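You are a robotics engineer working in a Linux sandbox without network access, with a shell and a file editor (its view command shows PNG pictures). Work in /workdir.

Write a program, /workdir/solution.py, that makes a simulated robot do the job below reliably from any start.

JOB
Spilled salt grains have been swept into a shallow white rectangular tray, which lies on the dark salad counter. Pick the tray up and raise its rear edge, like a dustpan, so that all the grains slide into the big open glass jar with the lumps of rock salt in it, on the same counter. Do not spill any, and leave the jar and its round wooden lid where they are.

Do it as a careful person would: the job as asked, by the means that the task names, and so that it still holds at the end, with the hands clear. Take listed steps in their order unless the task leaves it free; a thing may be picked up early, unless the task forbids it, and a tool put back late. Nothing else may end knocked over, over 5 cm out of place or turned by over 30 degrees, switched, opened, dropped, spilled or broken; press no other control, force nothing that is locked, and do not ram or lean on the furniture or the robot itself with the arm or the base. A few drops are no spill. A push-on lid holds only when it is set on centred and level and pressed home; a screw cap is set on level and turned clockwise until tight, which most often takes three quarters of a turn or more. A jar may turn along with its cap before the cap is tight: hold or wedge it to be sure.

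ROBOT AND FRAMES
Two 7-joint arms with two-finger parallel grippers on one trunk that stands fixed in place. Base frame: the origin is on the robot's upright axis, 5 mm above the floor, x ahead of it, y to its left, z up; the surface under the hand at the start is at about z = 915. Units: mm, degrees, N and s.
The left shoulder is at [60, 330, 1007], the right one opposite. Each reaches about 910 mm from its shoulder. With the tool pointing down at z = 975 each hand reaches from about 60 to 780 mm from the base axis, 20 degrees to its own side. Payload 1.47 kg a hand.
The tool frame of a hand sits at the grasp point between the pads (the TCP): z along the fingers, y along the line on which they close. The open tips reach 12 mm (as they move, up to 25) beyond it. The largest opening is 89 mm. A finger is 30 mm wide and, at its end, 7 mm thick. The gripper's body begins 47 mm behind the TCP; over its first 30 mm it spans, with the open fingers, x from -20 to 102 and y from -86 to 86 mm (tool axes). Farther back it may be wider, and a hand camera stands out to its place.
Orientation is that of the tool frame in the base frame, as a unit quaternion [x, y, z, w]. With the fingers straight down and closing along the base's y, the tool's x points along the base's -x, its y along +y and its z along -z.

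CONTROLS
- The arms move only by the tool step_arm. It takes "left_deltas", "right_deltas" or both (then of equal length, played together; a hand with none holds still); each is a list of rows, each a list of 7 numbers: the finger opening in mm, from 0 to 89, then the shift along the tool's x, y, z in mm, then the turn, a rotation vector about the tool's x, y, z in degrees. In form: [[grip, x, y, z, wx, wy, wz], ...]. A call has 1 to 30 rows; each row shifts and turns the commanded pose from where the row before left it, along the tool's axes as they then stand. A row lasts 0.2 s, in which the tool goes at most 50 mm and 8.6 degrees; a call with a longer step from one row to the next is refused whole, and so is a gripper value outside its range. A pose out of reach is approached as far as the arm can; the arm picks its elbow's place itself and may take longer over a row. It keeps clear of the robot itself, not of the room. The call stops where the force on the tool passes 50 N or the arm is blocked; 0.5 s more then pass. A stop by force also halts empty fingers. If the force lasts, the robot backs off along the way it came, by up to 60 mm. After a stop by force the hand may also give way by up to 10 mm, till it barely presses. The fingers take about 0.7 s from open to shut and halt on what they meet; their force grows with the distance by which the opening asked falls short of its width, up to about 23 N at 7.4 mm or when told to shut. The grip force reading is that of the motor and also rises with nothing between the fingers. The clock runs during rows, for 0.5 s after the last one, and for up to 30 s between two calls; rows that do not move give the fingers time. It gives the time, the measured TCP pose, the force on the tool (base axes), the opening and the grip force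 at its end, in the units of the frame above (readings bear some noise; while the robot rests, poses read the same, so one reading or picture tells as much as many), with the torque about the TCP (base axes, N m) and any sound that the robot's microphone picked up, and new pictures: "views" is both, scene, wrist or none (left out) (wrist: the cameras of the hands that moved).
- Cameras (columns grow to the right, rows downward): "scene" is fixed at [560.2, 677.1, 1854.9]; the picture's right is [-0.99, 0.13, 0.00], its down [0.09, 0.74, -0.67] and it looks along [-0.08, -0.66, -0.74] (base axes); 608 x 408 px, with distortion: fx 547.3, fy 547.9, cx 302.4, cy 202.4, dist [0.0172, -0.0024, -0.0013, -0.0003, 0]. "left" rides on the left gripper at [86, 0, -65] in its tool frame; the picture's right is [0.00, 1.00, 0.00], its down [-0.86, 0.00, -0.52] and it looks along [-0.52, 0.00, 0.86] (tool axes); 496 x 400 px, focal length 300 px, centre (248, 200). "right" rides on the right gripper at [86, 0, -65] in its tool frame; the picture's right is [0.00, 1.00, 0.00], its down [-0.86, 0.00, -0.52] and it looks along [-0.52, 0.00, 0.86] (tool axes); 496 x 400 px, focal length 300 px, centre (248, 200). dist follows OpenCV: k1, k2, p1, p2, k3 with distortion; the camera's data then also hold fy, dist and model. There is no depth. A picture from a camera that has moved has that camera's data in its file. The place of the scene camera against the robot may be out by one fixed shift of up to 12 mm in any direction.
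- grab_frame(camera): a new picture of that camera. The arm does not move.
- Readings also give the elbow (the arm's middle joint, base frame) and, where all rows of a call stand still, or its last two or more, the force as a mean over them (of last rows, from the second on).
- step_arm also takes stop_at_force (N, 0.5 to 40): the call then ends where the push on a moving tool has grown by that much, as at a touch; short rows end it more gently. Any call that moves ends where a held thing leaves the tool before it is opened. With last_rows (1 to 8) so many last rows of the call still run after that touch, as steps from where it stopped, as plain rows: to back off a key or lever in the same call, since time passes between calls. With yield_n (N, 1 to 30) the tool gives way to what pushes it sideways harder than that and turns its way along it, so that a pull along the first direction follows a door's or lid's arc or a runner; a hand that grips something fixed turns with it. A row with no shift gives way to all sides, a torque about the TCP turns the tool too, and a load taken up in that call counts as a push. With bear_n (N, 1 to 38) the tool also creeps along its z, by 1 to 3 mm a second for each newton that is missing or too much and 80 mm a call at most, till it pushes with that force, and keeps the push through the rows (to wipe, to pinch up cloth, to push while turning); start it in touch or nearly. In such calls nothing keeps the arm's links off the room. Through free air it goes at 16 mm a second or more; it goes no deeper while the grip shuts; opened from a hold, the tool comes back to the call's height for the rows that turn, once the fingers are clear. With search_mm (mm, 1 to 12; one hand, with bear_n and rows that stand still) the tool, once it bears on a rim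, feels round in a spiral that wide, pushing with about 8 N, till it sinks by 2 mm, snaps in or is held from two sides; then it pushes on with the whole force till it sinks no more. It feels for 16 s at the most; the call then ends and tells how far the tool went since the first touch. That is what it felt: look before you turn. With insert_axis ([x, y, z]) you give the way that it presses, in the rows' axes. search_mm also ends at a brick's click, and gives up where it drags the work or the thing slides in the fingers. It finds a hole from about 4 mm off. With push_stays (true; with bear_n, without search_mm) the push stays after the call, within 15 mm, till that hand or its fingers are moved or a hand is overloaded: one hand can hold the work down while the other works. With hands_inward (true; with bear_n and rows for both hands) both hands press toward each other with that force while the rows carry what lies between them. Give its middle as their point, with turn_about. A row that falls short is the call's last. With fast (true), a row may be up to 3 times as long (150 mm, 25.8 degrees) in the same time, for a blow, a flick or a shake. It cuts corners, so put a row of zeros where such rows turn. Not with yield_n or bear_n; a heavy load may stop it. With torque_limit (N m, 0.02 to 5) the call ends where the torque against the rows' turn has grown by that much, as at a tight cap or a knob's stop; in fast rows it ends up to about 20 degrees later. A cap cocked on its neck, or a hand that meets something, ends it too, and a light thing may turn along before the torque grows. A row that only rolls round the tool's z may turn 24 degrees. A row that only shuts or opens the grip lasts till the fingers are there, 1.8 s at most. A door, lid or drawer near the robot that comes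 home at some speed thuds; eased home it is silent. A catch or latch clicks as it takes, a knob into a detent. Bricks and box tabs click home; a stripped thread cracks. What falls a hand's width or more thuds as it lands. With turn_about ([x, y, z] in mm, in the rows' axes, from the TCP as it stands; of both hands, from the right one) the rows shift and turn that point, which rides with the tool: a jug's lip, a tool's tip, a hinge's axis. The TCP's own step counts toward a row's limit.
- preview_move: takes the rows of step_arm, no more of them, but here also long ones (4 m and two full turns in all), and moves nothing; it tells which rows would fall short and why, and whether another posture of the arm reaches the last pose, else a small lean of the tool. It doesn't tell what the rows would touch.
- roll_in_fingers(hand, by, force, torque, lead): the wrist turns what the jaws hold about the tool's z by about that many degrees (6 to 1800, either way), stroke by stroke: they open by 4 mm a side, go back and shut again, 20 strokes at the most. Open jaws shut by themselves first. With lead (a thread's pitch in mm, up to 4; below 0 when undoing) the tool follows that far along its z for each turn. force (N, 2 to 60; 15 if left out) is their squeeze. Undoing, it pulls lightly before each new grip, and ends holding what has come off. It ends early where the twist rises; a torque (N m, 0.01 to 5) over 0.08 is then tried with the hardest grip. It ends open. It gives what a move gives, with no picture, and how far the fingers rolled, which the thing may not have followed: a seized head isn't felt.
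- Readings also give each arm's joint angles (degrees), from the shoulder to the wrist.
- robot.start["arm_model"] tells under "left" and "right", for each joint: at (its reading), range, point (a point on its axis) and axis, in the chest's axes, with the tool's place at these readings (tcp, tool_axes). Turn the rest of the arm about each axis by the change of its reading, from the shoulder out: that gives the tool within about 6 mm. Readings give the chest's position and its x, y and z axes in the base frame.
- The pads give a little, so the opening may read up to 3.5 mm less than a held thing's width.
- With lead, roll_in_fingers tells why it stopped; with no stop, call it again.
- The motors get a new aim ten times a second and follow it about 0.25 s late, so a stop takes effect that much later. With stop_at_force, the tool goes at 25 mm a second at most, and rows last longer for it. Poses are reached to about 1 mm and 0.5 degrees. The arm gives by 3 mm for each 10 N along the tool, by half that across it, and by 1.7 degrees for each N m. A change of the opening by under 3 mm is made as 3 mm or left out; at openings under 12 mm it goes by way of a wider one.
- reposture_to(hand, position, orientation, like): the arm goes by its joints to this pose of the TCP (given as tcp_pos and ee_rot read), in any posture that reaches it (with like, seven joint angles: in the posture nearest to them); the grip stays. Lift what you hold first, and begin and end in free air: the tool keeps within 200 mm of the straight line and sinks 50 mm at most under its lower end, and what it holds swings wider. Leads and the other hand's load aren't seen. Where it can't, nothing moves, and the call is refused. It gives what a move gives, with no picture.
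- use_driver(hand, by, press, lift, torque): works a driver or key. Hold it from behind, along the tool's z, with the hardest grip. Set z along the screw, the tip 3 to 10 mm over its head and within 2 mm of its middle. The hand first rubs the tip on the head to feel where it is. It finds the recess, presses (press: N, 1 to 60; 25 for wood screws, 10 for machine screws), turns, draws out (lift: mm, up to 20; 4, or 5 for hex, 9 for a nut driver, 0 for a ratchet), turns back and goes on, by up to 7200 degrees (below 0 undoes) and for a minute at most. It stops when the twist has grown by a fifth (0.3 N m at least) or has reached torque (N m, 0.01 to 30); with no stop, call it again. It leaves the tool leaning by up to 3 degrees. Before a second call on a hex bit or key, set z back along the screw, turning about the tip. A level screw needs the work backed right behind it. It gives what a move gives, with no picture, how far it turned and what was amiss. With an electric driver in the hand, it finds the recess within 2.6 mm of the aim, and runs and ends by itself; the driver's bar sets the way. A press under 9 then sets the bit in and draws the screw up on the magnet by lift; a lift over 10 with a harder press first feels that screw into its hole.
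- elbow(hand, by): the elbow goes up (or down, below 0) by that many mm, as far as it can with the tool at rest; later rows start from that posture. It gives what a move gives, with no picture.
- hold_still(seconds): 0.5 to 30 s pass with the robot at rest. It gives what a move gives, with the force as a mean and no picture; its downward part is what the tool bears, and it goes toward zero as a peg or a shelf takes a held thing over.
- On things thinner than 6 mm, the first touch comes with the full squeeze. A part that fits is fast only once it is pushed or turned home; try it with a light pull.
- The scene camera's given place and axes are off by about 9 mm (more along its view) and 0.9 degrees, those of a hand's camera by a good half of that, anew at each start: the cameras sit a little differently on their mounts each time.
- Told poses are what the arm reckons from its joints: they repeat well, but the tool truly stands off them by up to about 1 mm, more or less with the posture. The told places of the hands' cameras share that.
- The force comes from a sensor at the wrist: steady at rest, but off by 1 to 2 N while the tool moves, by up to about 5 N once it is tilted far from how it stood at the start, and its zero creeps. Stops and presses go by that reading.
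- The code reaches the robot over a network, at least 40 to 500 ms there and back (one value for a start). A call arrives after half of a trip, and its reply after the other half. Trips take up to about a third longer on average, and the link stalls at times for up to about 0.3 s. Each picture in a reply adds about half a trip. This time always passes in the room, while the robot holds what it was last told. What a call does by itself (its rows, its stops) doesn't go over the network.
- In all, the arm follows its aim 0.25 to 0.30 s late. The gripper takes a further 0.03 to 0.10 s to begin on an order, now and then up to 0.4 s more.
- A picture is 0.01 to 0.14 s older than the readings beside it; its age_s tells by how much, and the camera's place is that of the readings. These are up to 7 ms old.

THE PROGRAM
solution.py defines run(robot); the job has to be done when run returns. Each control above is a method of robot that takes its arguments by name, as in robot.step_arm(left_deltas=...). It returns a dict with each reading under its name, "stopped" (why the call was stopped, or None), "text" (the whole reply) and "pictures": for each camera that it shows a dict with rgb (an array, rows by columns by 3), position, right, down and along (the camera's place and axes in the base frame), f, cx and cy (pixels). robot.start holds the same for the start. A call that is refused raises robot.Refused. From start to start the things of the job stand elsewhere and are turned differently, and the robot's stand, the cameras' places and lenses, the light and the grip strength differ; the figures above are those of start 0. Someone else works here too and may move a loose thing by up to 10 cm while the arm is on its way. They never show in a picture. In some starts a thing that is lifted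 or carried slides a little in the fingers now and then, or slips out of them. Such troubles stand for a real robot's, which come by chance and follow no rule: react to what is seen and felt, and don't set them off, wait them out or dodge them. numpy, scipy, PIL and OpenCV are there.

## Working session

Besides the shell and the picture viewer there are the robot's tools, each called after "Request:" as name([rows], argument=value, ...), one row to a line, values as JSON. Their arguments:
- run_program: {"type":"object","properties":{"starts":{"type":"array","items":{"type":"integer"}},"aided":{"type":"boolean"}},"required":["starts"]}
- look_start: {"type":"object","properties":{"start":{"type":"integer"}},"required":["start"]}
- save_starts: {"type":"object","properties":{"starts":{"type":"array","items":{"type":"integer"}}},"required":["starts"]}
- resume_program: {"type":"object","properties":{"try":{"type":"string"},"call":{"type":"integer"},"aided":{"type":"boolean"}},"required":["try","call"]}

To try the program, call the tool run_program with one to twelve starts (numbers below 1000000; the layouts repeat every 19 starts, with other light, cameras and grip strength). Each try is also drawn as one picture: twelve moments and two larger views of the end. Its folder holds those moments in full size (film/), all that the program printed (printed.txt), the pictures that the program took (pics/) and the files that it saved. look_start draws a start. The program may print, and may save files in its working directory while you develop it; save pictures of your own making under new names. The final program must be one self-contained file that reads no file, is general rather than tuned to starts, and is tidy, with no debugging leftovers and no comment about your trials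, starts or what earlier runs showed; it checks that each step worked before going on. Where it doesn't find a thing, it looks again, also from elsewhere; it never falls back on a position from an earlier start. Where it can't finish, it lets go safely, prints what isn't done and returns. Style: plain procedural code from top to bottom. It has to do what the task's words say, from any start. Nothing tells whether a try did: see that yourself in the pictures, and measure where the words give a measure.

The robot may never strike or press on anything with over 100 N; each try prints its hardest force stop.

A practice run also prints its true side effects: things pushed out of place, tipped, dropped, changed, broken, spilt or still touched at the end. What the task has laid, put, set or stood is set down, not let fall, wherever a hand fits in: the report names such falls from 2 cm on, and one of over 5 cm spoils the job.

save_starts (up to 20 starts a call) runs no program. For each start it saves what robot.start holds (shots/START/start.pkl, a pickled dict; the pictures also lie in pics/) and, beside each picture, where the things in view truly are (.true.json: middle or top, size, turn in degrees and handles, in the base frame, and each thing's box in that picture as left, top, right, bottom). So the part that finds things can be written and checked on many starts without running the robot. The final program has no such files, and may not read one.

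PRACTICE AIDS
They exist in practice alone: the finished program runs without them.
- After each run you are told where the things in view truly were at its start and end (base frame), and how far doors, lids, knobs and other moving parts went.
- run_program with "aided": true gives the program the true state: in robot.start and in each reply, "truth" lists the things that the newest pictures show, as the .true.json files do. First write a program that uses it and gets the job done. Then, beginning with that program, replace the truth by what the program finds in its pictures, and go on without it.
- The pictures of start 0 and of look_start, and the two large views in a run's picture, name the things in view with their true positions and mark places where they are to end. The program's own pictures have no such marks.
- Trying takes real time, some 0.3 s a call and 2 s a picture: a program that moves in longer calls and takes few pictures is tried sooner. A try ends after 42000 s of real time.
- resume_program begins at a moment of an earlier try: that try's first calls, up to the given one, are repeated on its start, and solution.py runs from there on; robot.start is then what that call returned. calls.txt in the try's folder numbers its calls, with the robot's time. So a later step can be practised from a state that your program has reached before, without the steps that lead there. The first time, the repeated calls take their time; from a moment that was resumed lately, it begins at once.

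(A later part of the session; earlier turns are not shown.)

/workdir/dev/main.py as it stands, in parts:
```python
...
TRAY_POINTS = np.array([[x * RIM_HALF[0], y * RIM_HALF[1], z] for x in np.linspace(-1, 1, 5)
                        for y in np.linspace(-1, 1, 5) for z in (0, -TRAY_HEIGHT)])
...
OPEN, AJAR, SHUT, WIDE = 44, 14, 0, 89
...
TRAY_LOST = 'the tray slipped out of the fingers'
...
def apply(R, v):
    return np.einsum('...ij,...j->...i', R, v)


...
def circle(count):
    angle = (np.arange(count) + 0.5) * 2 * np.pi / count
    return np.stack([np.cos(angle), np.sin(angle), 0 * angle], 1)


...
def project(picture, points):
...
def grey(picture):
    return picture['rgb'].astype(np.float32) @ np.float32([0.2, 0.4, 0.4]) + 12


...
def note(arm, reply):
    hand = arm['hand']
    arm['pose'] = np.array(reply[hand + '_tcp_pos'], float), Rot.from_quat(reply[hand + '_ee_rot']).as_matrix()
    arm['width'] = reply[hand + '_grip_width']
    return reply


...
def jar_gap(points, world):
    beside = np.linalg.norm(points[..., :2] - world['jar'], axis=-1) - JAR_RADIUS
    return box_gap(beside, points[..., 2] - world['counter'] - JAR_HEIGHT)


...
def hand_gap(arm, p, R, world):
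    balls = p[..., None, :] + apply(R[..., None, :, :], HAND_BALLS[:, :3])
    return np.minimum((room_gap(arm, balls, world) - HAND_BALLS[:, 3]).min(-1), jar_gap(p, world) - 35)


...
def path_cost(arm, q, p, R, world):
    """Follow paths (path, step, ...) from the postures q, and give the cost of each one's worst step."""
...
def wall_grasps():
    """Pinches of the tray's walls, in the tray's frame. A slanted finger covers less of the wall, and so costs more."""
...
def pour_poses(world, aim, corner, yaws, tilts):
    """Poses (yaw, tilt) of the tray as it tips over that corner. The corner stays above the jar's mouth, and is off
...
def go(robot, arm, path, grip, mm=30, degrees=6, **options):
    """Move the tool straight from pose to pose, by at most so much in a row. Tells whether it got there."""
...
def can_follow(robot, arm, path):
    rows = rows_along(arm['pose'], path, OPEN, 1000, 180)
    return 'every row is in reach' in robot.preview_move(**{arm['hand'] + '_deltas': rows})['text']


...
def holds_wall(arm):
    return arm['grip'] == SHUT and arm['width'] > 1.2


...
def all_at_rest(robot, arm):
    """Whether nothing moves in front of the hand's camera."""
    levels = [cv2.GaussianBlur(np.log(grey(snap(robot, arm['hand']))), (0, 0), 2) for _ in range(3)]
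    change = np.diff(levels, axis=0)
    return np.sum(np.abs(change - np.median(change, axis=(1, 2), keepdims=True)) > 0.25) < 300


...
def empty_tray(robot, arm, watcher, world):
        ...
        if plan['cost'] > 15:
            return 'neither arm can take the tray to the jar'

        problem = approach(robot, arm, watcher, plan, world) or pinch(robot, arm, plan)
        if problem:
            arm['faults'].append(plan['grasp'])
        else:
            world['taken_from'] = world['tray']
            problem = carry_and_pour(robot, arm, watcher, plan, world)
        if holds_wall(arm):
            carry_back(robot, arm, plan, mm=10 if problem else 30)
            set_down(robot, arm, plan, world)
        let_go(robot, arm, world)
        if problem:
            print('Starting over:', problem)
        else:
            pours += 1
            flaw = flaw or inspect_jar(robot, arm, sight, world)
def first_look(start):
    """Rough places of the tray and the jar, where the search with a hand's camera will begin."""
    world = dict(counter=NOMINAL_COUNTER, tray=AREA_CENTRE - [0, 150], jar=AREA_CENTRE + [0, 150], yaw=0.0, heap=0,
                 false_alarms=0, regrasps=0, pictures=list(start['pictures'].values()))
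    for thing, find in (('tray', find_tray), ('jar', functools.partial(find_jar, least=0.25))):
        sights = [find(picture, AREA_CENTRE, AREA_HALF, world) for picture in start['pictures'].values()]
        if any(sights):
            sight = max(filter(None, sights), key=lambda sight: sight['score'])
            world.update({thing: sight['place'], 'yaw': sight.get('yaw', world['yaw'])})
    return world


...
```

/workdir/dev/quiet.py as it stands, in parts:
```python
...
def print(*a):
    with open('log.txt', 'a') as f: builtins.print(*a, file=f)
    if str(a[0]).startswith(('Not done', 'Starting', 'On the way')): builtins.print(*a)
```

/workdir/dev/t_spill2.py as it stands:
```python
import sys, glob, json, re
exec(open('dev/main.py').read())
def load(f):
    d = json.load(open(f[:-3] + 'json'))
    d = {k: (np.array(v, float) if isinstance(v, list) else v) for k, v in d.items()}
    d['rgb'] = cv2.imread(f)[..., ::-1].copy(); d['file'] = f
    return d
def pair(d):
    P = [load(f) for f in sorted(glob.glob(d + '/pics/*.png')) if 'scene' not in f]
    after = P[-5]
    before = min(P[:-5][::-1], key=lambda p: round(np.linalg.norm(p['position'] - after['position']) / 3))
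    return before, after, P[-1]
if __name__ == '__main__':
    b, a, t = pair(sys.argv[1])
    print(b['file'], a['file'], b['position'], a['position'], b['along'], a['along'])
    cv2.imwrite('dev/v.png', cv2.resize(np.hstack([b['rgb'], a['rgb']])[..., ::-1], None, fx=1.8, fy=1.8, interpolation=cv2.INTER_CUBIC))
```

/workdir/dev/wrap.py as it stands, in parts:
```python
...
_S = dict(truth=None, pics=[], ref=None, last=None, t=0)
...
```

View /workdir/runs/051_start3820/film.png

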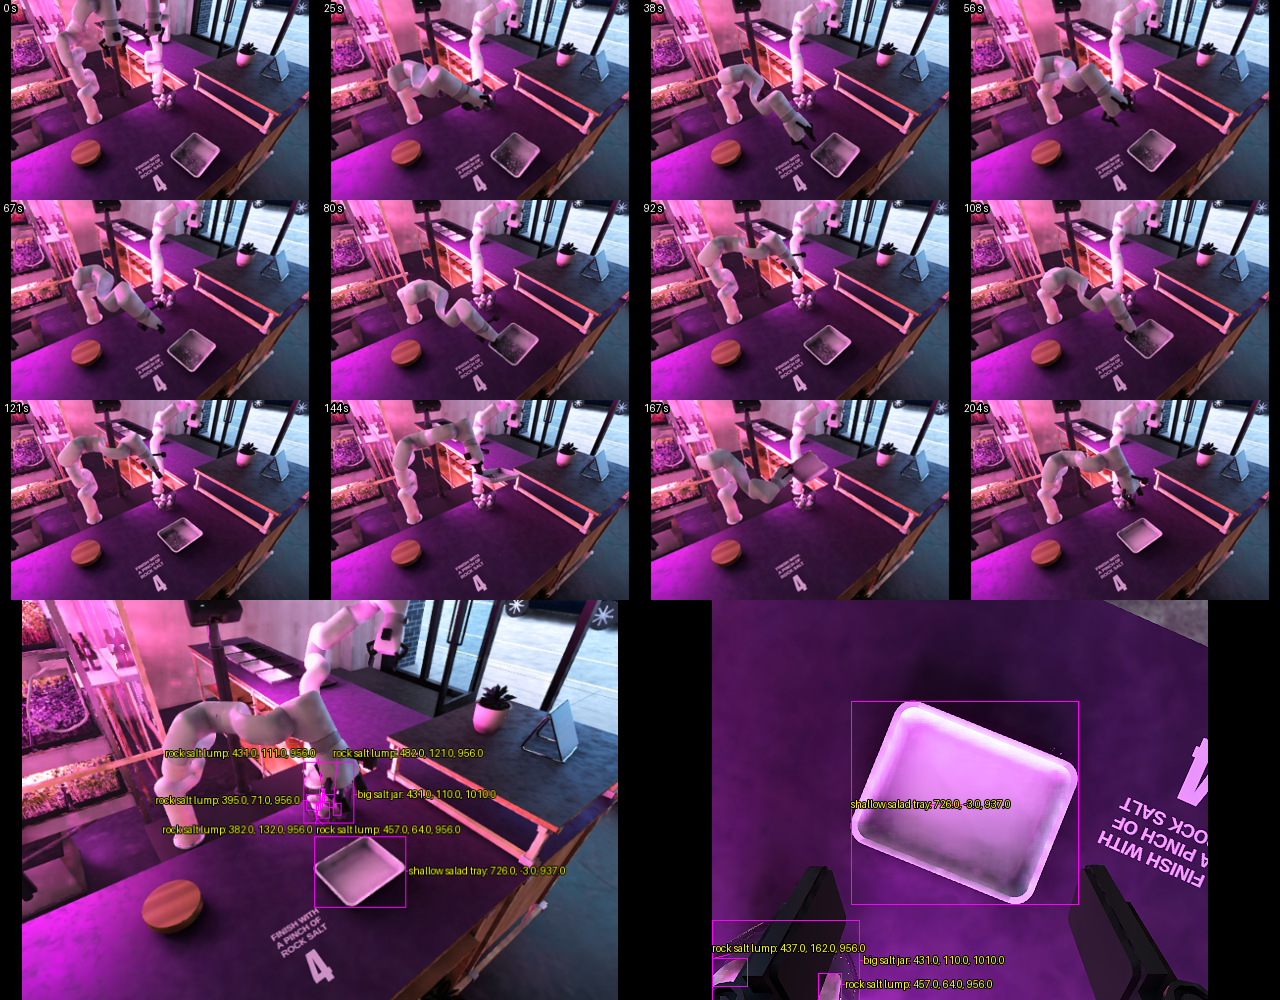

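```bash
cd /workdir && cat dev/wrap.py dev/quiet.py dev/logs.sh
```

```text
# ======== development wrapper
import pickle, time
_S = dict(truth=None, pics=[], ref=None, last=None, t=0)
def _th(n):
    t = [t for t in (_S['truth'] or []) if n in t['name']]
    return t[0] if t else None
class _Proxy:
    def __init__(s, robot):
        s.robot, s.start, s.Refused = robot, robot.start, robot.Refused
        _S['truth'] = robot.start.get('truth')
    def __getattr__(s, name):
        def call(**kw):
            try:
                r = getattr(s.robot, name)(**kw)
            except s.Refused as e:
                print('  REFUSED', name, str(e)[:200]); raise
            if r.get('truth'):
                old = {t['name']: t for t in _S['truth'] or []}
                for t in r['truth']:
                    o = old.get(t['name'])
                    if o and any(n in t['name'] for n in ('salad tray', 'big salt', 'jar lid')) and 'centre' in t and np.linalg.norm(np.subtract(o['centre'], t['centre'])) > 5 and not ('tray' in t['name'] and _S['ref'] is not None):
                        print('  TRUE MOVE', _S['t'], name, t['name'], o['centre'], t['centre'], o.get('yaw'), t.get('yaw'))
                    old[t['name']] = t
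                _S['truth'] = list(old.values())
            _S['t'] = r.get('time_s', _S['t'])
            if name == 'preview_move' and 'every row' not in r['text']: print('  PREVIEW', r['text'][:400])
            if r.get('stopped') and 'as much as was asked' not in r['stopped']: print('  STOP', _S['t'], r['stopped'][:90])
            if name in ('step_arm', 'reposture_to', 'hold_still'):
                _S['last'] = {k: v for k, v in r.items() if k not in ('pictures', 'truth')}
                if 'out of reach' in r['text']: print('  REACH', [l for l in r['text'].split('\n') if 'reach' in l][0][:200])
            if name == 'grab_frame':
                _S['pics'].append((_S.get('tag'), kw['camera'], r['pictures'][kw['camera']], _S['truth'], _S['last']))
            if name == 'step_arm':
                hand = 'left' if 'left_deltas' in kw else 'right'
                T = _th('tray'); w = r[hand + '_grip_width']
                if kw[hand + '_deltas'][0][0] == 0 and T:
                    p, R = np.array(r[hand + '_tcp_pos']), Rot.from_quat(r[hand + '_ee_rot']).as_matrix()
                    c = R.T @ (T['centre'] - p)
                    if _S['ref'] is None: _S['ref'] = c; _S['prev'] = c; _S['upv'] = R.T @ UP; print('  shut w', w, r[hand + '_grip_force'])
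                    tilt = np.degrees(np.arccos(np.clip((R @ _S['upv'])[2], -1, 1)))
                    if np.linalg.norm(c - _S['prev']) > 2.5 or w < 1.2:
                        print('  slide t', _S['t'], (c - _S['ref']).round(), 'tilt', T['tilt'], round(tilt), 'h', round(p[2] - _S['counter']), 'w', w); _S['prev'] = c
                        if w > 1.2:
                            f = s.robot.grab_frame(camera=hand); _S['pics'].append(('slid', hand, f['pictures'][hand], _S['truth'], _S['last']))
                elif kw[hand + '_deltas'][0][0] > 0: _S['ref'] = None
            return r
        return call
def _hook(name, after):
    f = globals()[name]
    def g(*a, **k):
        _S['tag'] = name
        out = f(*a, **k); after(out, *a); return out
    globals()[name] = g
def _seek(out, robot, arm, find, place, world):
    T = _th('tray' if find is find_tray else 'big salt')
    if out and T:
        print('seek', find.__name__, arm['hand'], (out['place'] - T['centre'][:2]).round(1), 'yaw %.1f scale %.3f' % ((out['yaw'] - T['yaw'] + 90) % 180 - 90, out['scale']) if 'yaw' in out else '', 't', _S['t'])
    else: print('seek', find.__name__, out and out['place'].round(1))
_hook('seek', _seek)
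_hook('fit_mount', lambda out, sights, z: print('mount', out[0].round(1), 'n', len(sights), 'miss %.1f' % out[2], 'z err', round(out[1] - 28 - _S['counter'], 1)))
_hook('measure_mount', lambda *a: None)
_hook('find_grains', lambda out, *a: print('grains', out.sum()))
_G = list(itertools.product(('+x', '-x', '+y', '-y'), (-0.5, 0, 0.5), (-40, -28, -15, 0, 15, 28, 40), (1, -1)))
_hook('best_plan', lambda out, arm, world: print('plan', arm['hand'], round(out['cost'], 1), _G[out['grasp']] if 'grasp' in out else ''))
_hook('watch', lambda *a: None)
_hook('sign_of_turning', lambda out, *a: print('turning %.2f' % out))
_hook('find_spill', lambda out, *a: print('spill', out.sum()))
_hook('jar_in_place', lambda out, pictures, world: (not out or len(world['jar_seen']) < 2) and print('jar_in_place', out, list(world['jar_seen'])))
_hook('approach', lambda *a: None)
def _pinch(out, robot, arm, plan):
    print('pinch', (plan['R'].T @ (arm['pose'][0] - plan['p'])).round(1), _S['last'][arm['hand'] + '_wrist_force'], 't', _S['t'])
    _S['tag'] = 'shut'; robot.grab_frame(camera=arm['hand'])
_hook('pinch', _pinch)
_hook('carry_and_pour', lambda *a: None)
_hook('shift_to_bare_spot', lambda out, *a: print('shift', out))
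_hook('all_at_rest', lambda out, *a: print('rest', out))
_hook('set_down', lambda out, robot, arm, plan, world: print('down', (arm['pose'][0] - plan['p']).round(1), 't', _S['t']))
_run = run
def run(robot):
    proxy = _Proxy(robot)
    _S['counter'] = _th('tray')['foot_top_z'][0] if _th('tray') else 920
    try:
        _run(proxy)
    finally:
        pickle.dump(_S['pics'], open('pics.pkl', 'wb'))
import builtins
def print(*a):
    with open('log.txt', 'a') as f: builtins.print(*a, file=f)
    if str(a[0]).startswith(('Not done', 'Starting', 'On the way')): builtins.print(*a)
for d in "$@"; do echo -n "${d#*start}: "; grep -h -E "slide|STOP|REFUSED|REACH|PREVIEW|jar_in_place|TRUE MOVE|turning|spill" $d/log.txt | sed -E 's/ +/ /g; s/slide t [0-9.]+//; s/ w [23]\.[0-9]//; s/\.( |\])/\1/g; s/turning //' | cut -c1-60 | tr '\n' '|'; echo; done
```

```bash
cd /workdir && cat dev/main.py dev/wrap.py dev/quiet.py | sed "s/print('  STOP', _S\['t'\], r\['stopped'\]\[:90\])/print('  STOP', _S['t'], r['stopped'][:200], '| rows', len(kw.get('left_deltas') or kw.get('right_deltas') or []), '|', r['text'][:900].replace(chr(10), ' ; '))/" > solution.py && grep -n "STOP" solution.py
```

```text
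892:            if r.get('stopped') and 'as much as was asked' not in r['stopped']: print('  STOP', _S['t'], r['stopped'][:200], '| rows', len(kw.get('left_deltas') or kw.get('right_deltas') or []), '|', r['text'][:900].replace(chr(10), ' ; '))
```

Request:
run_program(starts=[3814,3816,3820], aided=true)

```text
start 3814: the program ran to its end; ended at 146 s after 76 calls; force stops 0; side effects: none; picture: runs/052_start3814/film.png
truly, at the start (base frame, mm): shallow salad tray middle [770.0, -209.0, 930.0], turned -89.0 degrees; big salt jar middle [550.0, 122.0, 1004.0], turned -109.0 degrees; rock salt lump middle [498.0, 124.0, 949.0], turned 91.0 degrees
truly, at the end (base frame, mm): shallow salad tray middle [772.0, -208.0, 930.0], turned -89.0 degrees; big salt jar middle [550.0, 122.0, 1004.0], turned -109.0 degrees; rock salt lump middle [592.0, 90.0, 949.0], turned -59.0 degrees; rock salt lump middle [533.0, 72.0, 949.0], turned -109.0 degrees

start 3816: the program ran to its end; ended at 137 s after 68 calls; force stops 0; side effects: none; picture: runs/052_start3816/film.png
truly, at the start (base frame, mm): shallow salad tray middle [472.0, 198.0, 931.0], turned -92.0 degrees; big salt jar middle [897.0, -146.0, 1005.0], turned -133.0 degrees
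truly, at the end (base frame, mm): shallow salad tray middle [401.0, 149.0, 931.0], turned -89.0 degrees; big salt jar middle [897.0, -146.0, 1005.0], turned -133.0 degrees
On the way back, the tray slipped out of the fingers

start 3820: the program ran to its end; ended at 128 s after 82 calls; force stops 0; side effects: none; picture: runs/052_start3820/film.png
truly, at the start (base frame, mm): shallow salad tray middle [874.0, -22.0, 937.0], turned 98.0 degrees; big salt jar middle [431.0, 110.0, 1010.0], turned 156.0 degrees; rock salt lump middle [382.0, 132.0, 956.0], turned 156.0 degrees; rock salt lump middle [395.0, 71.0, 956.0], turned -154.0 degrees; rock salt lump middle [431.0, 111.0, 956.0], turned 46.0 degrees; rock salt lump middle [437.0, 162.0, 956.0], turned -4.0 degrees; rock salt lump middle [457.0, 64.0, 956.0], turned -104.0 degrees; rock salt lump middle [482.0, 121.0, 956.0], turned -54.0 degrees
truly, at the end (base frame, mm): shallow salad tray middle [667.0, 14.0, 937.0], turned 99.0 degrees; big salt jar middle [431.0, 110.0, 1010.0], turned 156.0 degrees; rock salt lump middle [457.0, 64.0, 956.0], turned -104.0 degrees; rock salt lump middle [482.0, 121.0, 956.0], turned -54.0 degrees; rock salt lump middle [431.0, 111.0, 956.0], turned 46.0 degrees; rock salt lump middle [395.0, 71.0, 956.0], turned -154.0 degrees; rock salt lump middle [437.0, 162.0, 956.0], turned -4.0 degrees; rock salt lump middle [382.0, 132.0, 956.0], turned 156.0 degrees
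```

```bash
cd /workdir && cp dev/main.py solution.py; for d in runs/052_*; do echo == $d; cut -c1-700 $d/log.txt; done
```

```text
== runs/052_start3814
plan left 7.5 ('-x', 0.5, 28, -1)
plan right 2.8 ('-y', -0.5, -15, -1)
seek find_tray right [0.1 1.8] yaw -0.0 scale 1.010 t 11.5
mount [ 0.9  0.9  3.1 -0.1  0.1 -0. ] n 5 miss 0.8 z err -0.3
seek find_tray right [-0.7 -0.3] yaw -0.0 scale 0.999 t 37.4
grains 2456
seek find_jar right [-2.5  0.5]  t 40.9
plan right 1.8 ('-y', -0.5, -15, 1)
  shut w 3.0 22.3
pinch [-0.  -0.2  0.5] [0.4, -0.1, 0.0] t 63.2
turning -0.39
  slide t 71.8 [-2. -0.  6.] tilt 18 15 h 339 w 3.0
turning -0.37
turning -0.44
  slide t 84.3 [-14.   0.  20.] tilt 37 46 h 338 w 3.0
turning -0.17
  slide t 92.9 [-20.   0.  23.] tilt 61 75 h 342 w 3.0
  PREVIEW right hand would fall short: row 14, 15 (row 14: the arm is stretched; short by 14.0 mm and 9.0 degrees; another posture of the arm reaches the last pose)
  slide t 114.4 [-24.  -0.  27.] tilt 36 15 h 353 w 3.0
  slide t 119.3 [-21.  -0.  24.] tilt 20 1 h 95 w 3.3
  slide t 125.4 [-4. -0. 11.] tilt 0 0 h 41 w 3.3
rest True
down [ 0.1  1.3 10. ] t 127.3
spill 0
seek find_tray right [0.  0.2] yaw -0.6 scale 0.999 t 143.6
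grains 2
rest True
The grains are in the jar, and the empty tray lies on the counter.
== runs/052_start3816
plan left inf 
plan right 5.7 ('-x', -0.5, -40, 1)
seek find_tray right [ 6.9 -1.2] yaw -0.1 scale 1.015 t 13.2
mount [-5.4  2.   3.3 -0.  -0.2  0. ] n 5 miss 0.5 z err -0.1
seek find_tray right [-0.3 -0.7] yaw -0.1 scale 1.001 t 39.1
grains 2494
seek find_jar right [ 3.  -1.5]  t 41.8
plan right 3.4 ('-x', -0.5, -40, 1)
plan left inf 
  shut w 2.8 25.2
pinch [-0.5 -0.1  0.4] [-1.8, -2.4, -0.5] t 64.4
  slide t 67.2 [-4.  1.  2.] tilt 3 1 h 93 w 2.8
turning -0.83
  slide t 73.0 [-7.  1.  5.] tilt 19 15 h 258 w 2.8
turning -0.28
turning -0.33
  slide t 85.9 [-9.  1.  7.] tilt 41 46 h 352 w 2.8
turning -0.50
  slide t 115.5 [-13.   1.   8.] tilt 23 15 h 366 w 2.8
  STOP 121.2 stopped in row 21 (right hand): the held thing left the tool; the commanded pose is now the measured one | rows 21 | time_s: 121.2 ; left_tcp_pos: [283.0, 540.8, 1348.1] ; left_ee_rot: [0.376, 0.856, -0.141, 0.326] ; left_wrist_force: [-0.6, -1.0, -0.4] ; left_moment: [0.07, -0.09, 0.08] ; left_grip_width: 88.8 ; left_grip_force: 0.0 ; left_joint angles: [-71.0, -6.5, -5.8, 67.8, 48.2, 133.4, 85.7] ; left_elbow: [60.9, 349.0, 1304.0] ; right_tcp_pos: [409.1, 90.5, 1013.0] ; right_ee_rot: [0.933, -0.056, 0.342, -0.096] ; right_wrist_force: [-1.4, -1.7, -0.3] ; right_moment: [0.23, -0.19, 0.13] ; right_grip_width: 0.0 ; right_grip_force: 20.7 ; right_joint angles: [42.4, -3.6, 15.
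  slide t 121.2 [-78.  56.   4.] tilt 0 0 h 96 w 0.0
On the way back, the tray slipped out of the fingers
down [-0.4  0.  63.8] t 121.2
spill 2
seek find_tray right [ 0.4 -0.2] yaw -0.7 scale 1.000 t 134.3
grains 0
rest True
The grains are in the jar, and the empty tray lies on the counter.
== runs/052_start3820
plan left 6.8 ('-y', -0.5, -40, 1)
plan right 5.0 ('+x', 0, -40, 1)
seek find_tray right [-0.7  1.1] yaw 0.4 scale 1.022 t 10.7
mount [ 0.5 -1.3  5.4  0.   0.1  0. ] n 5 miss 1.3 z err -4.7
seek find_tray right [0.8 0.5] yaw 0.3 scale 1.001 t 30.4
grains 3220
seek find_jar right [-1.  0.]  t 33.4
plan right 4.5 ('+x', 0, -40, 1)
plan left 5.4 ('-y', -0.5, -28, 1)
  shut w 2.8 25.2
pinch [-0.5 -0.1 -4.8] [-0.2, -0.7, 0.5] t 48.6
turning -0.59
  slide t 54.9 [-2.  1.  4.] tilt 15 15 h 244 w 2.8
turning -0.49
turning -0.46
turning -0.36
  slide t 78.5 [-2.  1.  1.] tilt 103 104 h 373 w 2.8
  slide t 91.3 [-5.  1.  2.] tilt 17 15 h 352 w 3.2
  slide t 96.0 [-8.  1.  9.] tilt 2 1 h 90 w 3.2
rest False
The tray rocks where it was set down.
  shut w 3.2 25.3
shift [-210.   30.    0.]
  slide t 110.4 [-13.   2.  11.] tilt 8 0 h 71 w 3.2
  slide t 113.8 [-8.  0.  7.] tilt 0 0 h 49 w 3.2
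rest True
down [-209.2   30.3   21.2] t 115.3
spill 2
seek find_tray right [ 0.8 -0.4] yaw -0.1 scale 1.001 t 126.6
grains 0
rest True
The grains are in the jar, and the empty tray lies on the counter.
```

```bash
cd /workdir && ls runs/052_start3820/pics/*.png | xargs -n1 basename | tr '\n' ' '; python3 - <<'E'
import pickle, cv2, numpy as np
P=pickle.load(open('runs/052_start3820/pics.pkl','rb'))
for i,(tag,cam,pic,tr,last) in enumerate(P):
    T=[t for t in tr if 'tray' in t['name']][0]
    print(i,tag,cam,T['centre'],T.get('tilt'),T.get('yaw'), last and last['time_s'], last and last['right_tcp_pos'], last and last['right_grip_width'])
E
```

```text
000_left.png 000_right.png 000_scene.png 004_right.png 007_right.png 009_right.png 012_right.png 015_right.png 017_right.png 020_right.png 022_right.png 023_scene.png 024_left.png 028_scene.png 029_left.png 030_right.png 032_right.png 039_right.png 042_scene.png 043_left.png 045_right.png 046_scene.png 047_left.png 049_scene.png 050_left.png 052_scene.png 053_left.png 058_right.png 065_right.png 067_right.png 071_right.png 072_right.png 073_right.png 077_right.png 079_right.png 081_right.png 082_right.png 083_right.png 091_right.png 094_right.png 095_right.png 096_right.png 097_right.png 0 seek right [874.0, -22.0, 937.0] 0 98.0 10.7 [795.1, -95.1, 1189.1] 88.8
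1 measure_mount right [874.0, -22.0, 937.0] 0 98.0 12.8 [681.0, 60.2, 1219.5] 88.8
2 measure_mount right [874.0, -22.0, 937.0] 0 98.0 15.9 [778.3, -179.3, 1213.6] 88.8
3 measure_mount right [874.0, -22.0, 937.0] 0 98.0 19.0 [681.3, -101.9, 1218.9] 88.8
4 measure_mount right [874.0, -22.0, 937.0] 0 98.0 24.9 [716.2, -115.6, 1213.1] 88.8
5 measure_mount right [874.0, -22.0, 937.0] 0 98.0 28.6 [782.7, -88.9, 1188.6] 88.8
6 seek right [874.0, -22.0, 937.0] 0 98.0 30.4 [782.9, -89.2, 1191.7] 88.8
7 seek right [874.0, -22.0, 937.0] 0 98.0 33.4 [428.3, 65.7, 1198.4] 88.8
8 watch scene [874.0, -22.0, 937.0] 0 98.0 33.4 [428.3, 65.7, 1198.4] 88.8
9 watch left [874.0, -22.0, 937.0] 0 98.0 33.4 [428.3, 65.7, 1198.4] 88.8
10 watch scene [874.0, -22.0, 937.0] 0 98.0 38.0 [806.2, -160.6, 1084.0] 44.4
11 watch left [874.0, -22.0, 937.0] 0 98.0 38.0 [806.2, -160.6, 1084.0] 44.4
12 jar_in_place right [874.0, -22.0, 937.0] 0 98.0 38.0 [806.2, -160.6, 1084.0] 44.4
13 jar_in_place right [874.0, -22.0, 937.0] 0 98.0 40.5 [844.2, -144.3, 987.8] 44.4
14 shut right [874.0, -21.0, 937.0] 0 98.0 48.6 [871.7, -132.7, 953.9] 2.8
15 watch scene [876.0, -21.0, 995.0] 1 98.0 50.6 [874.2, -132.2, 1010.8] 2.8
16 watch left [876.0, -21.0, 995.0] 1 98.0 50.6 [874.2, -132.2, 1010.8] 2.8
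17 slid right [716.0, -8.0, 1164.0] 15 90.0 54.9 [702.8, -121.2, 1166.8] 2.8
18 watch scene [717.0, -8.0, 1165.0] 15 90.0 54.9 [702.8, -121.2, 1166.8] 2.8
19 watch left [717.0, -8.0, 1165.0] 15 90.0 54.9 [702.8, -121.2, 1166.8] 2.8
20 watch scene [500.0, -5.0, 1207.0] 15 81.0 60.0 [461.0, -106.0, 1243.3] 2.8
21 watch left [499.0, -5.0, 1207.0] 15 81.0 60.0 [461.0, -106.0, 1243.3] 2.8
22 watch scene [481.0, 20.0, 1234.0] 46 72.0 64.8 [426.9, -59.9, 1294.8] 2.8
23 watch left [481.0, 20.0, 1234.0] 46 72.0 64.8 [426.9, -59.9, 1294.8] 2.8
24 slid right [406.0, 115.0, 1237.0] 103 26.0 78.5 [313.8, 86.1, 1295.6] 2.8
25 slid right [618.0, -3.0, 1272.0] 17 87.0 91.3 [600.2, -115.2, 1274.8] 3.2
26 slid right [876.0, -17.0, 986.0] 2 99.0 96.0 [875.4, -130.1, 1013.5] 3.2
27 all_at_rest right [878.0, -17.0, 937.0] 0 98.0 103.9 [875.3, -130.9, 963.0] 14.0
28 all_at_rest right [878.0, -17.0, 937.0] 0 98.0 103.9 [875.3, -130.9, 963.0] 14.0
29 all_at_rest right [878.0, -17.0, 937.0] 0 98.0 103.9 [875.3, -130.9, 963.0] 14.0
30 slid right [664.0, 13.0, 952.0] 8 99.0 110.4 [664.3, -101.1, 994.3] 3.2
31 slid right [667.0, 14.0, 937.0] 0 99.0 113.8 [665.8, -101.2, 971.7] 3.2
32 all_at_rest right [667.0, 14.0, 937.0] 0 99.0 115.3 [665.8, -101.3, 971.8] 14.0
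33 all_at_rest right [667.0, 14.0, 937.0] 0 99.0 115.3 [665.8, -101.3, 971.8] 14.0
34 all_at_rest right [667.0, 14.0, 937.0] 0 99.0 115.3 [665.8, -101.3, 971.8] 14.0
35 all_at_rest right [667.0, 14.0, 937.0] 0 99.0 123.7 [427.2, 66.2, 1198.4] 88.8
36 seek right [667.0, 14.0, 937.0] 0 99.0 126.6 [628.0, -6.8, 1197.4] 88.8
37 all_at_rest right [667.0, 14.0, 937.0] 0 99.0 126.6 [628.0, -6.8, 1197.4] 88.8
38 all_at_rest right [667.0, 14.0, 937.0] 0 99.0 126.6 [628.0, -6.8, 1197.4] 88.8
39 all_at_rest right [667.0, 14.0, 937.0] 0 99.0 126.6 [628.0, -6.8, 1197.4] 88.8
```

```bash
cd /workdir && python3 - <<'E'
import pickle, cv2, numpy as np
P=pickle.load(open('runs/052_start3820/pics.pkl','rb'))
ims=[]
for i in (13,14,17,26,27,28,29,36):
    a=np.ascontiguousarray(P[i][2]['rgb'][...,::-1]); cv2.putText(a,str(i),(4,16),0,0.55,(0,255,255),1); ims.append(a)
s=P[20][2]['rgb'][...,::-1]
ims.append(cv2.resize(s[240:400,290:488],(496,400),interpolation=cv2.INTER_CUBIC))
cv2.imwrite('dev/v.png',np.vstack([np.hstack(ims[k:k+3]) for k in (0,3,6)]))
E
```

```text
(no output)
```

View /workdir/dev/v.png

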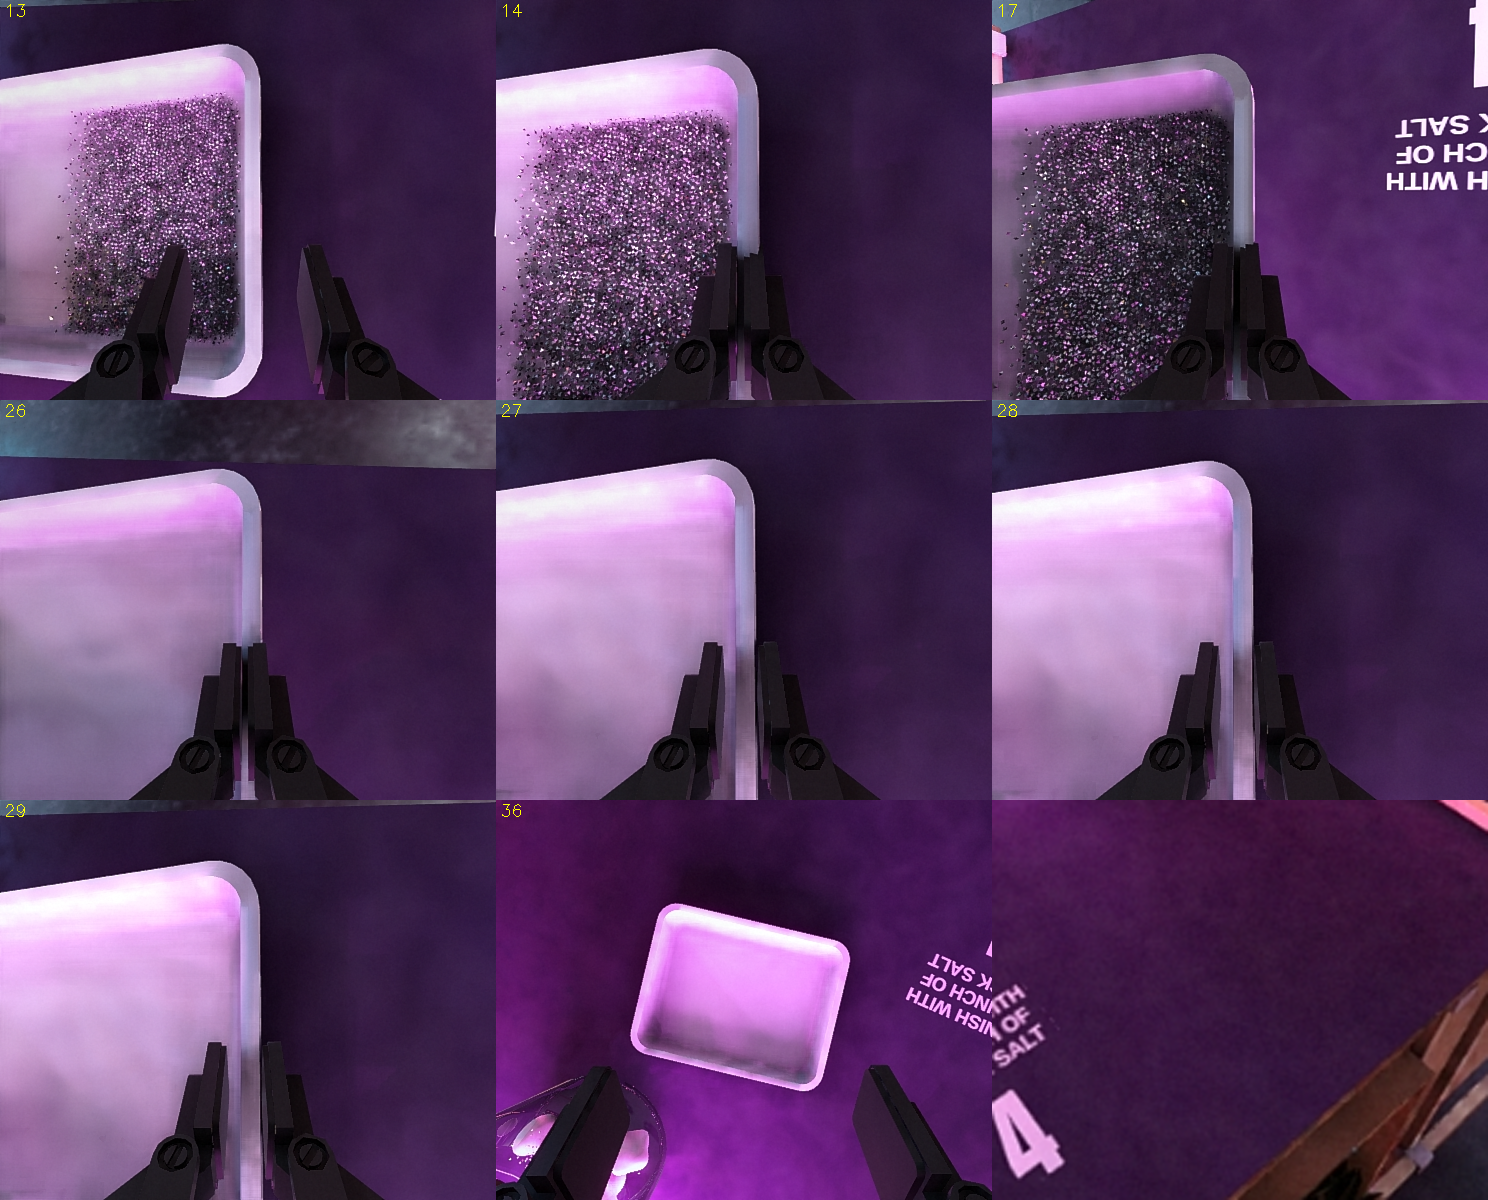

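```bash
cd /workdir && python3 - <<'E'
import pickle, cv2, numpy as np, glob, json
exec(open('dev/main.py').read())
P=pickle.load(open('runs/052_start3820/pics.pkl','rb'))
def counts(ps):
    levels=[cv2.GaussianBlur(np.log(grey(p)),(0,0),2) for p in ps]
    ch=np.diff(levels,axis=0); m=np.abs(ch-np.median(ch,axis=(1,2),keepdims=True))>0.25
    return m.sum((1,2)), m
c,m=counts([P[i][2] for i in (27,28,29)]); print(c)
for i in (27,28,29): print(P[i][2]['position'],P[i][2].get('age_s'))
cv2.imwrite('dev/v.png',np.hstack(m).astype(np.uint8)*255)
__name__='x'; exec(open('dev/t_spill2.py').read())
for d in sorted(glob.glob('runs/05[01]_*')):
    Q=[load(f) for f in sorted(glob.glob(d+'/pics/*.png')) if 'scene' not in f][-8:]
    print(d, counts(Q[:3])[0], counts(Q[-3:])[0], np.linalg.norm(np.diff([q['position'] for q in Q[:3]],axis=0),axis=1).round(2))
E
```

```text
[2909   42]
[ 903.1 -150.8 1064.3] 0.132
[ 903.3 -151.  1064. ] 0.132
[ 903.3 -151.  1063.8] 0.122
runs/050_start3810 [0 0] [0 0] [0. 0.]
runs/050_start3811 [0 0] [0 0] [0.  0.1]
runs/050_start3812 [0 0] [0 0] [0.1 0.1]
runs/050_start3813 [0 0] [0 0] [0.1 0.1]
runs/050_start3814 [0 0] [0 0] [0.  0.1]
runs/050_start3815 [0 0] [0 0] [0.1 0. ]
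runs/050_start3816 [0 0] [0 0] [0.1 0.1]
runs/050_start3817 [0 0] [0 0] [0. 0.]
runs/050_start3818 [0 0] [ 0 17] [0. 0.]
runs/050_start3819 [0 0] [0 0] [0.1 0. ]
runs/051_start3820 [0 0] [0 0] [0.14 0.  ]
runs/051_start3821 [0 0] [0 0] [0.1 0.1]
runs/051_start3822 [0 0] [0 0] [0.1 0. ]
runs/051_start3823 [0 0] [0 0] [0. 0.]
runs/051_start3824 [0 0] [0 0] [0. 0.]
runs/051_start3825 [0 0] [0 0] [0.  0.1]
runs/051_start3826 [0 0] [0 0] [0.1 0.1]
runs/051_start3827 [ 0 10] [0 0] [0.1 0. ]
runs/051_start3828 [22 12] [0 0] [0. 0.]
runs/051_start3829 [0 0] [10 20] [0.1 0.1]
```

View /workdir/dev/v.png

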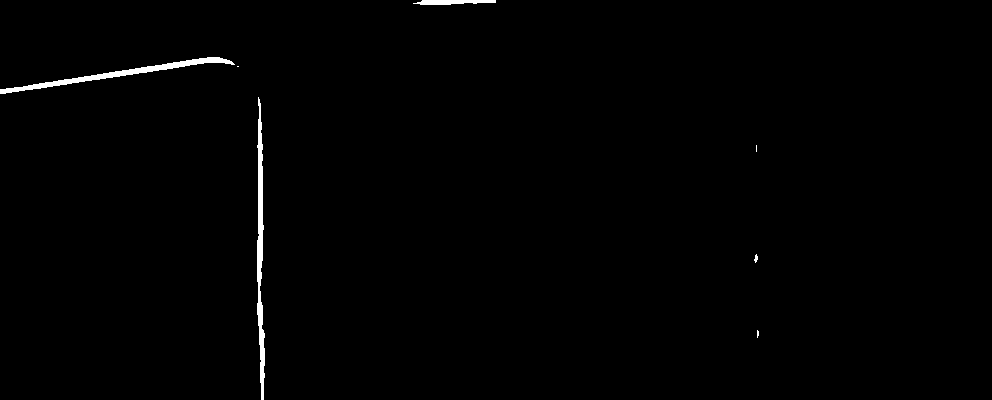

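```bash
cd /workdir && python3 - <<'E'
s=open('dev/main.py').read()
old='''    """Whether nothing moves in front of the hand's camera."""
'''
new='''    """Whether nothing moves in front of the hand's camera, once the arm has settled."""
    note(arm, robot.hold_still(seconds=1))
'''
assert old in s; s=s.replace(old,new)
old='''            problem = carry_and_pour(robot, arm, watcher, plan, world)
'''
new=old+'''            world['falls'] += problem == TRAY_LOST
'''
assert old in s; s=s.replace(old,new)
old="false_alarms=0, regrasps=0, pictures"
assert old in s; s=s.replace(old,"false_alarms=0, regrasps=0, falls=0, pictures")
s+='''    if world['falls']:
        print('The tray fell with the grains in it, so some of them may have jumped out onto the counter.')
'''
open('dev/main.py','w').write(s)
E
diff dev/main_v6.py dev/main.py
cat > dev/spilltest.py <<'E'

_cap = carry_and_pour
def carry_and_pour(robot, arm, watcher, plan, world):
    if not _S.get('spilt'):
        _S['spilt'] = True
        g = wall_grasps()[plan['grasp']]
        go(robot, arm, plan['path'][:1], SHUT, 10, 4)
        fake = dict(world, jar=world['tray'], counter=world['counter'] - 130)
        top = 58 + int(world['tray'][0]) % 3 * 3
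        for swing, corner in itertools.product((0, 30, -30, 60, -60, 90, -90), np.sign(circle(4)[:, :2])):
            if corner @ g['out'] > 0 or not holds_wall(arm): continue
            c, R = pour_poses(fake, np.zeros(3), corner, np.array([world['yaw'] + swing]), np.linspace(15, top, 6))
            pp, RR = c[0] + R[0] @ g['p'], R[0] @ g['R']
            pts = c[0][:, None] + apply(R[0][:, None], TRAY_POINTS)
            path = list(zip(pp, RR))
            if hand_gap(arm, pp, RR, world).min() > 40 and jar_gap(pts, world).min() > 40 and path_cost(arm, plan['q'][None], np.repeat(pp, 3, 0)[None], np.repeat(RR, 3, 0)[None], world)[0] < 1e9 and can_follow(robot, arm, path):
                print('slide TESTSPILL', swing, corner, top)
                go(robot, arm, path, SHUT, 20, 3)
                go(robot, arm, path[-2::-1] + plan['path'][:1], SHUT, 20, 4)
                break
    return _cap(robot, arm, watcher, plan, world)
E
cat dev/main.py dev/wrap.py dev/spilltest.py dev/quiet.py > solution.py
```

```text
666c666,667
<     """Whether nothing moves in front of the hand's camera."""
---
>     """Whether nothing moves in front of the hand's camera, once the arm has settled."""
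>     note(arm, robot.hold_still(seconds=1))
834a836
>             world['falls'] += problem == TRAY_LOST
849c851
<                  false_alarms=0, regrasps=0, pictures=list(start['pictures'].values()))
---
>                  false_alarms=0, regrasps=0, falls=0, pictures=list(start['pictures'].values()))
863a866,867
>     if world['falls']:
>         print('The tray fell with the grains in it, so some of them may have jumped out onto the counter.')
```

Request:
run_program(starts=[3816,3821,3826,3827,3828,3824], aided=true)

```text
start 3816: the program ran to its end; ended at 164 s after 79 calls; force stops 0; side effects: none; picture: runs/053_start3816/film.png
truly, at the start (base frame, mm): shallow salad tray middle [472.0, 198.0, 931.0], turned -92.0 degrees; big salt jar middle [897.0, -146.0, 1005.0], turned -133.0 degrees
truly, at the end (base frame, mm): shallow salad tray middle [473.0, 201.0, 931.0], turned -92.0 degrees; big salt jar middle [897.0, -146.0, 1005.0], turned -133.0 degrees

start 3821: the program ran to its end; ended at 144 s after 78 calls; force stops 0; side effects: none; picture: runs/053_start3821/film.png
truly, at the start (base frame, mm): shallow salad tray middle [777.0, 149.0, 932.0], turned -56.0 degrees; big salt jar middle [393.0, -132.0, 1006.0], turned 41.0 degrees; rock salt lump middle [340.0, -136.0, 951.0], turned 141.0 degrees; rock salt lump middle [372.0, -83.0, 951.0], turned 91.0 degrees; rock salt lump middle [380.0, -183.0, 951.0], turned -169.0 degrees; rock salt lump middle [393.0, -133.0, 951.0], turned -69.0 degrees; rock salt lump middle [433.0, -97.0, 951.0], turned 41.0 degrees; rock salt lump middle [437.0, -159.0, 951.0], turned -119.0 degrees
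truly, at the end (base frame, mm): shallow salad tray middle [779.0, 147.0, 932.0], turned -56.0 degrees; big salt jar middle [393.0, -132.0, 1006.0], turned 41.0 degrees; wooden jar lid middle [446.0, -399.0, 939.0], turned 86.0 degrees

start 3826: the program ran to its end; ended at 243 s after 147 calls; force stops 0; side effects: none; picture: runs/053_start3826/film.png
truly, at the start (base frame, mm): shallow salad tray middle [736.0, 161.0, 925.0], turned 43.0 degrees; big salt jar middle [439.0, -124.0, 999.0], turned -63.0 degrees; rock salt lump middle [393.0, -100.0, 944.0], turned 87.0 degrees; rock salt lump middle [402.0, -161.0, 944.0], turned 137.0 degrees; rock salt lump middle [438.0, -125.0, 944.0], turned -173.0 degrees; rock salt lump middle [448.0, -72.0, 944.0], turned 37.0 degrees; rock salt lump middle [463.0, -172.0, 944.0], turned -63.0 degrees; rock salt lump middle [492.0, -116.0, 944.0], turned -13.0 degrees
truly, at the end (base frame, mm): shallow salad tray middle [734.0, 153.0, 925.0], turned 46.0 degrees; big salt jar middle [439.0, -124.0, 999.0], turned -63.0 degrees; wooden jar lid middle [364.0, -422.0, 932.0], turned 87.0 degrees; rock salt lump middle [448.0, -72.0, 944.0], turned 37.0 degrees; rock salt lump middle [492.0, -116.0, 944.0], turned -13.0 degrees
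Starting over: the tray slipped out of the fingers
Starting over: the tray slipped out of the fingers
Starting over: the tray slipped out of the fingers

start 3827: the program ran to its end; ended at 153 s after 75 calls; force stops 0; side effects: none; picture: runs/053_start3827/film.png
truly, at the start (base frame, mm): shallow salad tray middle [433.0, -122.0, 925.0], turned 11.0 degrees; big salt jar middle [820.0, 99.0, 999.0], turned -129.0 degrees
truly, at the end (base frame, mm): shallow salad tray middle [430.0, -123.0, 925.0], turned 11.0 degrees; big salt jar middle [820.0, 99.0, 999.0], turned -129.0 degrees; menu stand middle [412.0, -801.0, 1187.0], turned -89.0 degrees

start 3828: the program ran to its end; ended at 161 s after 76 calls; force stops 0; side effects: none; picture: runs/053_start3828/film.png
truly, at the start (base frame, mm): shallow salad tray middle [508.0, -219.0, 940.0], turned 103.0 degrees; big salt jar middle [876.0, -233.0, 1013.0], turned 59.0 degrees; iced tea dispenser clasp middle [552.0, 655.0, 1261.0], turned to 0.0 degrees (shut 0.0, open 100.0); iced tea dispenser tap middle [481.0, 647.0, 1041.0], turned to 0.0 degrees (shut 0.0, open 90.0)
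truly, at the end (base frame, mm): shallow salad tray middle [508.0, -219.0, 940.0], turned 103.0 degrees; big salt jar middle [876.0, -233.0, 1013.0], turned 59.0 degrees; iced tea dispenser clasp middle [552.0, 655.0, 1261.0], turned to 0.0 degrees (shut 0.0, open 100.0); iced tea dispenser lid middle [628.0, 664.0, 1273.0], turned to -0.0 degrees (shut 0.0, open 125.0); iced tea dispenser tap middle [481.0, 647.0, 1041.0], turned to 0.0 degrees (shut 0.0, open 90.0); rock salt lump middle [827.0, -253.0, 959.0], turned 159.0 degrees; rock salt lump middle [842.0, -193.0, 959.0], turned 109.0 degrees
truly, parts that move: iced tea dispenser clasp turns from 0 (shut) to 100 (open) degrees: 0 at the start, 0 to 0 on the way, 0 at the end; iced tea dispenser tap turns from 0 (shut) to 90 (open) degrees: 0 at the start, 0 to 0 on the way, 0 at the end; iced tea dispenser lid turns from 0 (shut) to 125 (open) degrees: -0 at the start, -0 to -0 on the way, -0 at the end

start 3824: the program ran to its end; ended at 128 s after 80 calls; force stops 0; side effects: none; picture: runs/053_start3824/film.png
truly, at the start (base frame, mm): shallow salad tray middle [761.0, 356.0, 934.0], turned 174.0 degrees; big salt jar middle [413.0, 114.0, 1008.0], turned -18.0 degrees; wooden jar lid middle [546.0, -333.0, 941.0], turned 96.0 degrees; rock salt lump middle [383.0, 157.0, 953.0], turned 82.0 degrees; rock salt lump middle [363.0, 98.0, 953.0], turned 132.0 degrees
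truly, at the end (base frame, mm): shallow salad tray middle [761.0, 355.0, 934.0], turned 174.0 degrees; big salt jar middle [413.0, 114.0, 1008.0], turned -18.0 degrees; rock salt lump middle [445.0, 156.0, 953.0], turned 32.0 degrees; rock salt lump middle [464.0, 97.0, 953.0], turned -18.0 degrees
```

```bash
cd /workdir && cp dev/main.py solution.py; for d in runs/053_*; do echo == $d; grep -E "TESTSPILL|rest|shift|spill|grains|STOP|TRUE|down" $d/log.txt | cut -c1-160; done
```

```text
== runs/053_start3816
grains 2501
slide TESTSPILL 0 [1. 1.] 58
rest True
down [-0.5  0.5  5.7] t 142.8
spill 3
grains 0
rest True
The grains are in the jar, and the empty tray lies on the counter.
== runs/053_start3821
grains 879
slide TESTSPILL 0 [-1.  1.] 64
rest True
down [ 1.4 -1.   0.6] t 126.0
spill 0
grains 2
rest True
The grains are in the jar, and the empty tray lies on the counter.
== runs/053_start3824
grains 3472
rest True
down [-0.7 -0.4  0.2] t 111.8
spill 2
grains 1
rest True
The grains are in the jar, and the empty tray lies on the counter.
== runs/053_start3826
grains 2559
  STOP 62.6 stopped in row 7 (left hand): the held thing left the tool; the commanded pose is now the 
grains 2684
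  STOP 97.8 stopped in row 6 (left hand): the held thing left the tool; the commanded pose is now the 
grains 2462
  STOP 131.8 stopped in row 7 (left hand): the held thing left the tool; the commanded pose is now the 
grains 2613
rest True
down [-0.2 -1.3  2.1] t 223.2
spill 0
grains 0
rest True
The grains are in the jar, and the empty tray lies on the counter.
The tray fell with the grains in it, so some of them may have jumped out onto the counter.
== runs/053_start3827
grains 2471
slide TESTSPILL 0 [-1.  1.] 58
rest True
down [-1.5 -1.2  0. ] t 135.8
spill 0
grains 1
rest True
The grains are in the jar, and the empty tray lies on the counter.
== runs/053_start3828
grains 3300
slide TESTSPILL 0 [1. 1.] 58
rest True
down [-0.   0.7 -0.8] t 139.5
spill 1
grains 0
rest True
The grains are in the jar, and the empty tray lies on the counter.
```

```bash
cd /workdir && cat > dev/t_under.py <<'E'
import pickle, cv2, numpy as np, sys
exec(open('dev/main.py').read())
ims=[]
for d in sys.argv[1:]:
    P=pickle.load(open(d+'/pics.pkl','rb'))
    T=[t for t in P[0][3] if 'tray' in t['name']][0]
    s=[p[2] for p in P if p[1]=='scene'][-1]
    u,v=project(s,np.array(T['centre'])).astype(int)
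    im=np.pad(s['rgb'][...,::-1],((100,100),(100,100),(0,0)))[v+40:v+160,u+26:u+174]
    a=np.vstack([cv2.resize(im,(372,300),interpolation=cv2.INTER_CUBIC),cv2.resize(P[-1][2]['rgb'][...,::-1],(372,300))])
    cv2.putText(a,d[-4:],(4,16),0,0.55,(0,255,255),1); ims.append(a)
cols=min(4,len(ims)); ims+=[0*ims[0]]*(-len(ims)%cols)
cv2.imwrite('dev/v.png',np.vstack([np.hstack(ims[k:k+cols]) for k in range(0,len(ims),cols)]))
E
python3 dev/t_under.py runs/053_start{3816,3821,3827,3828}
```

```text
(no output)
```

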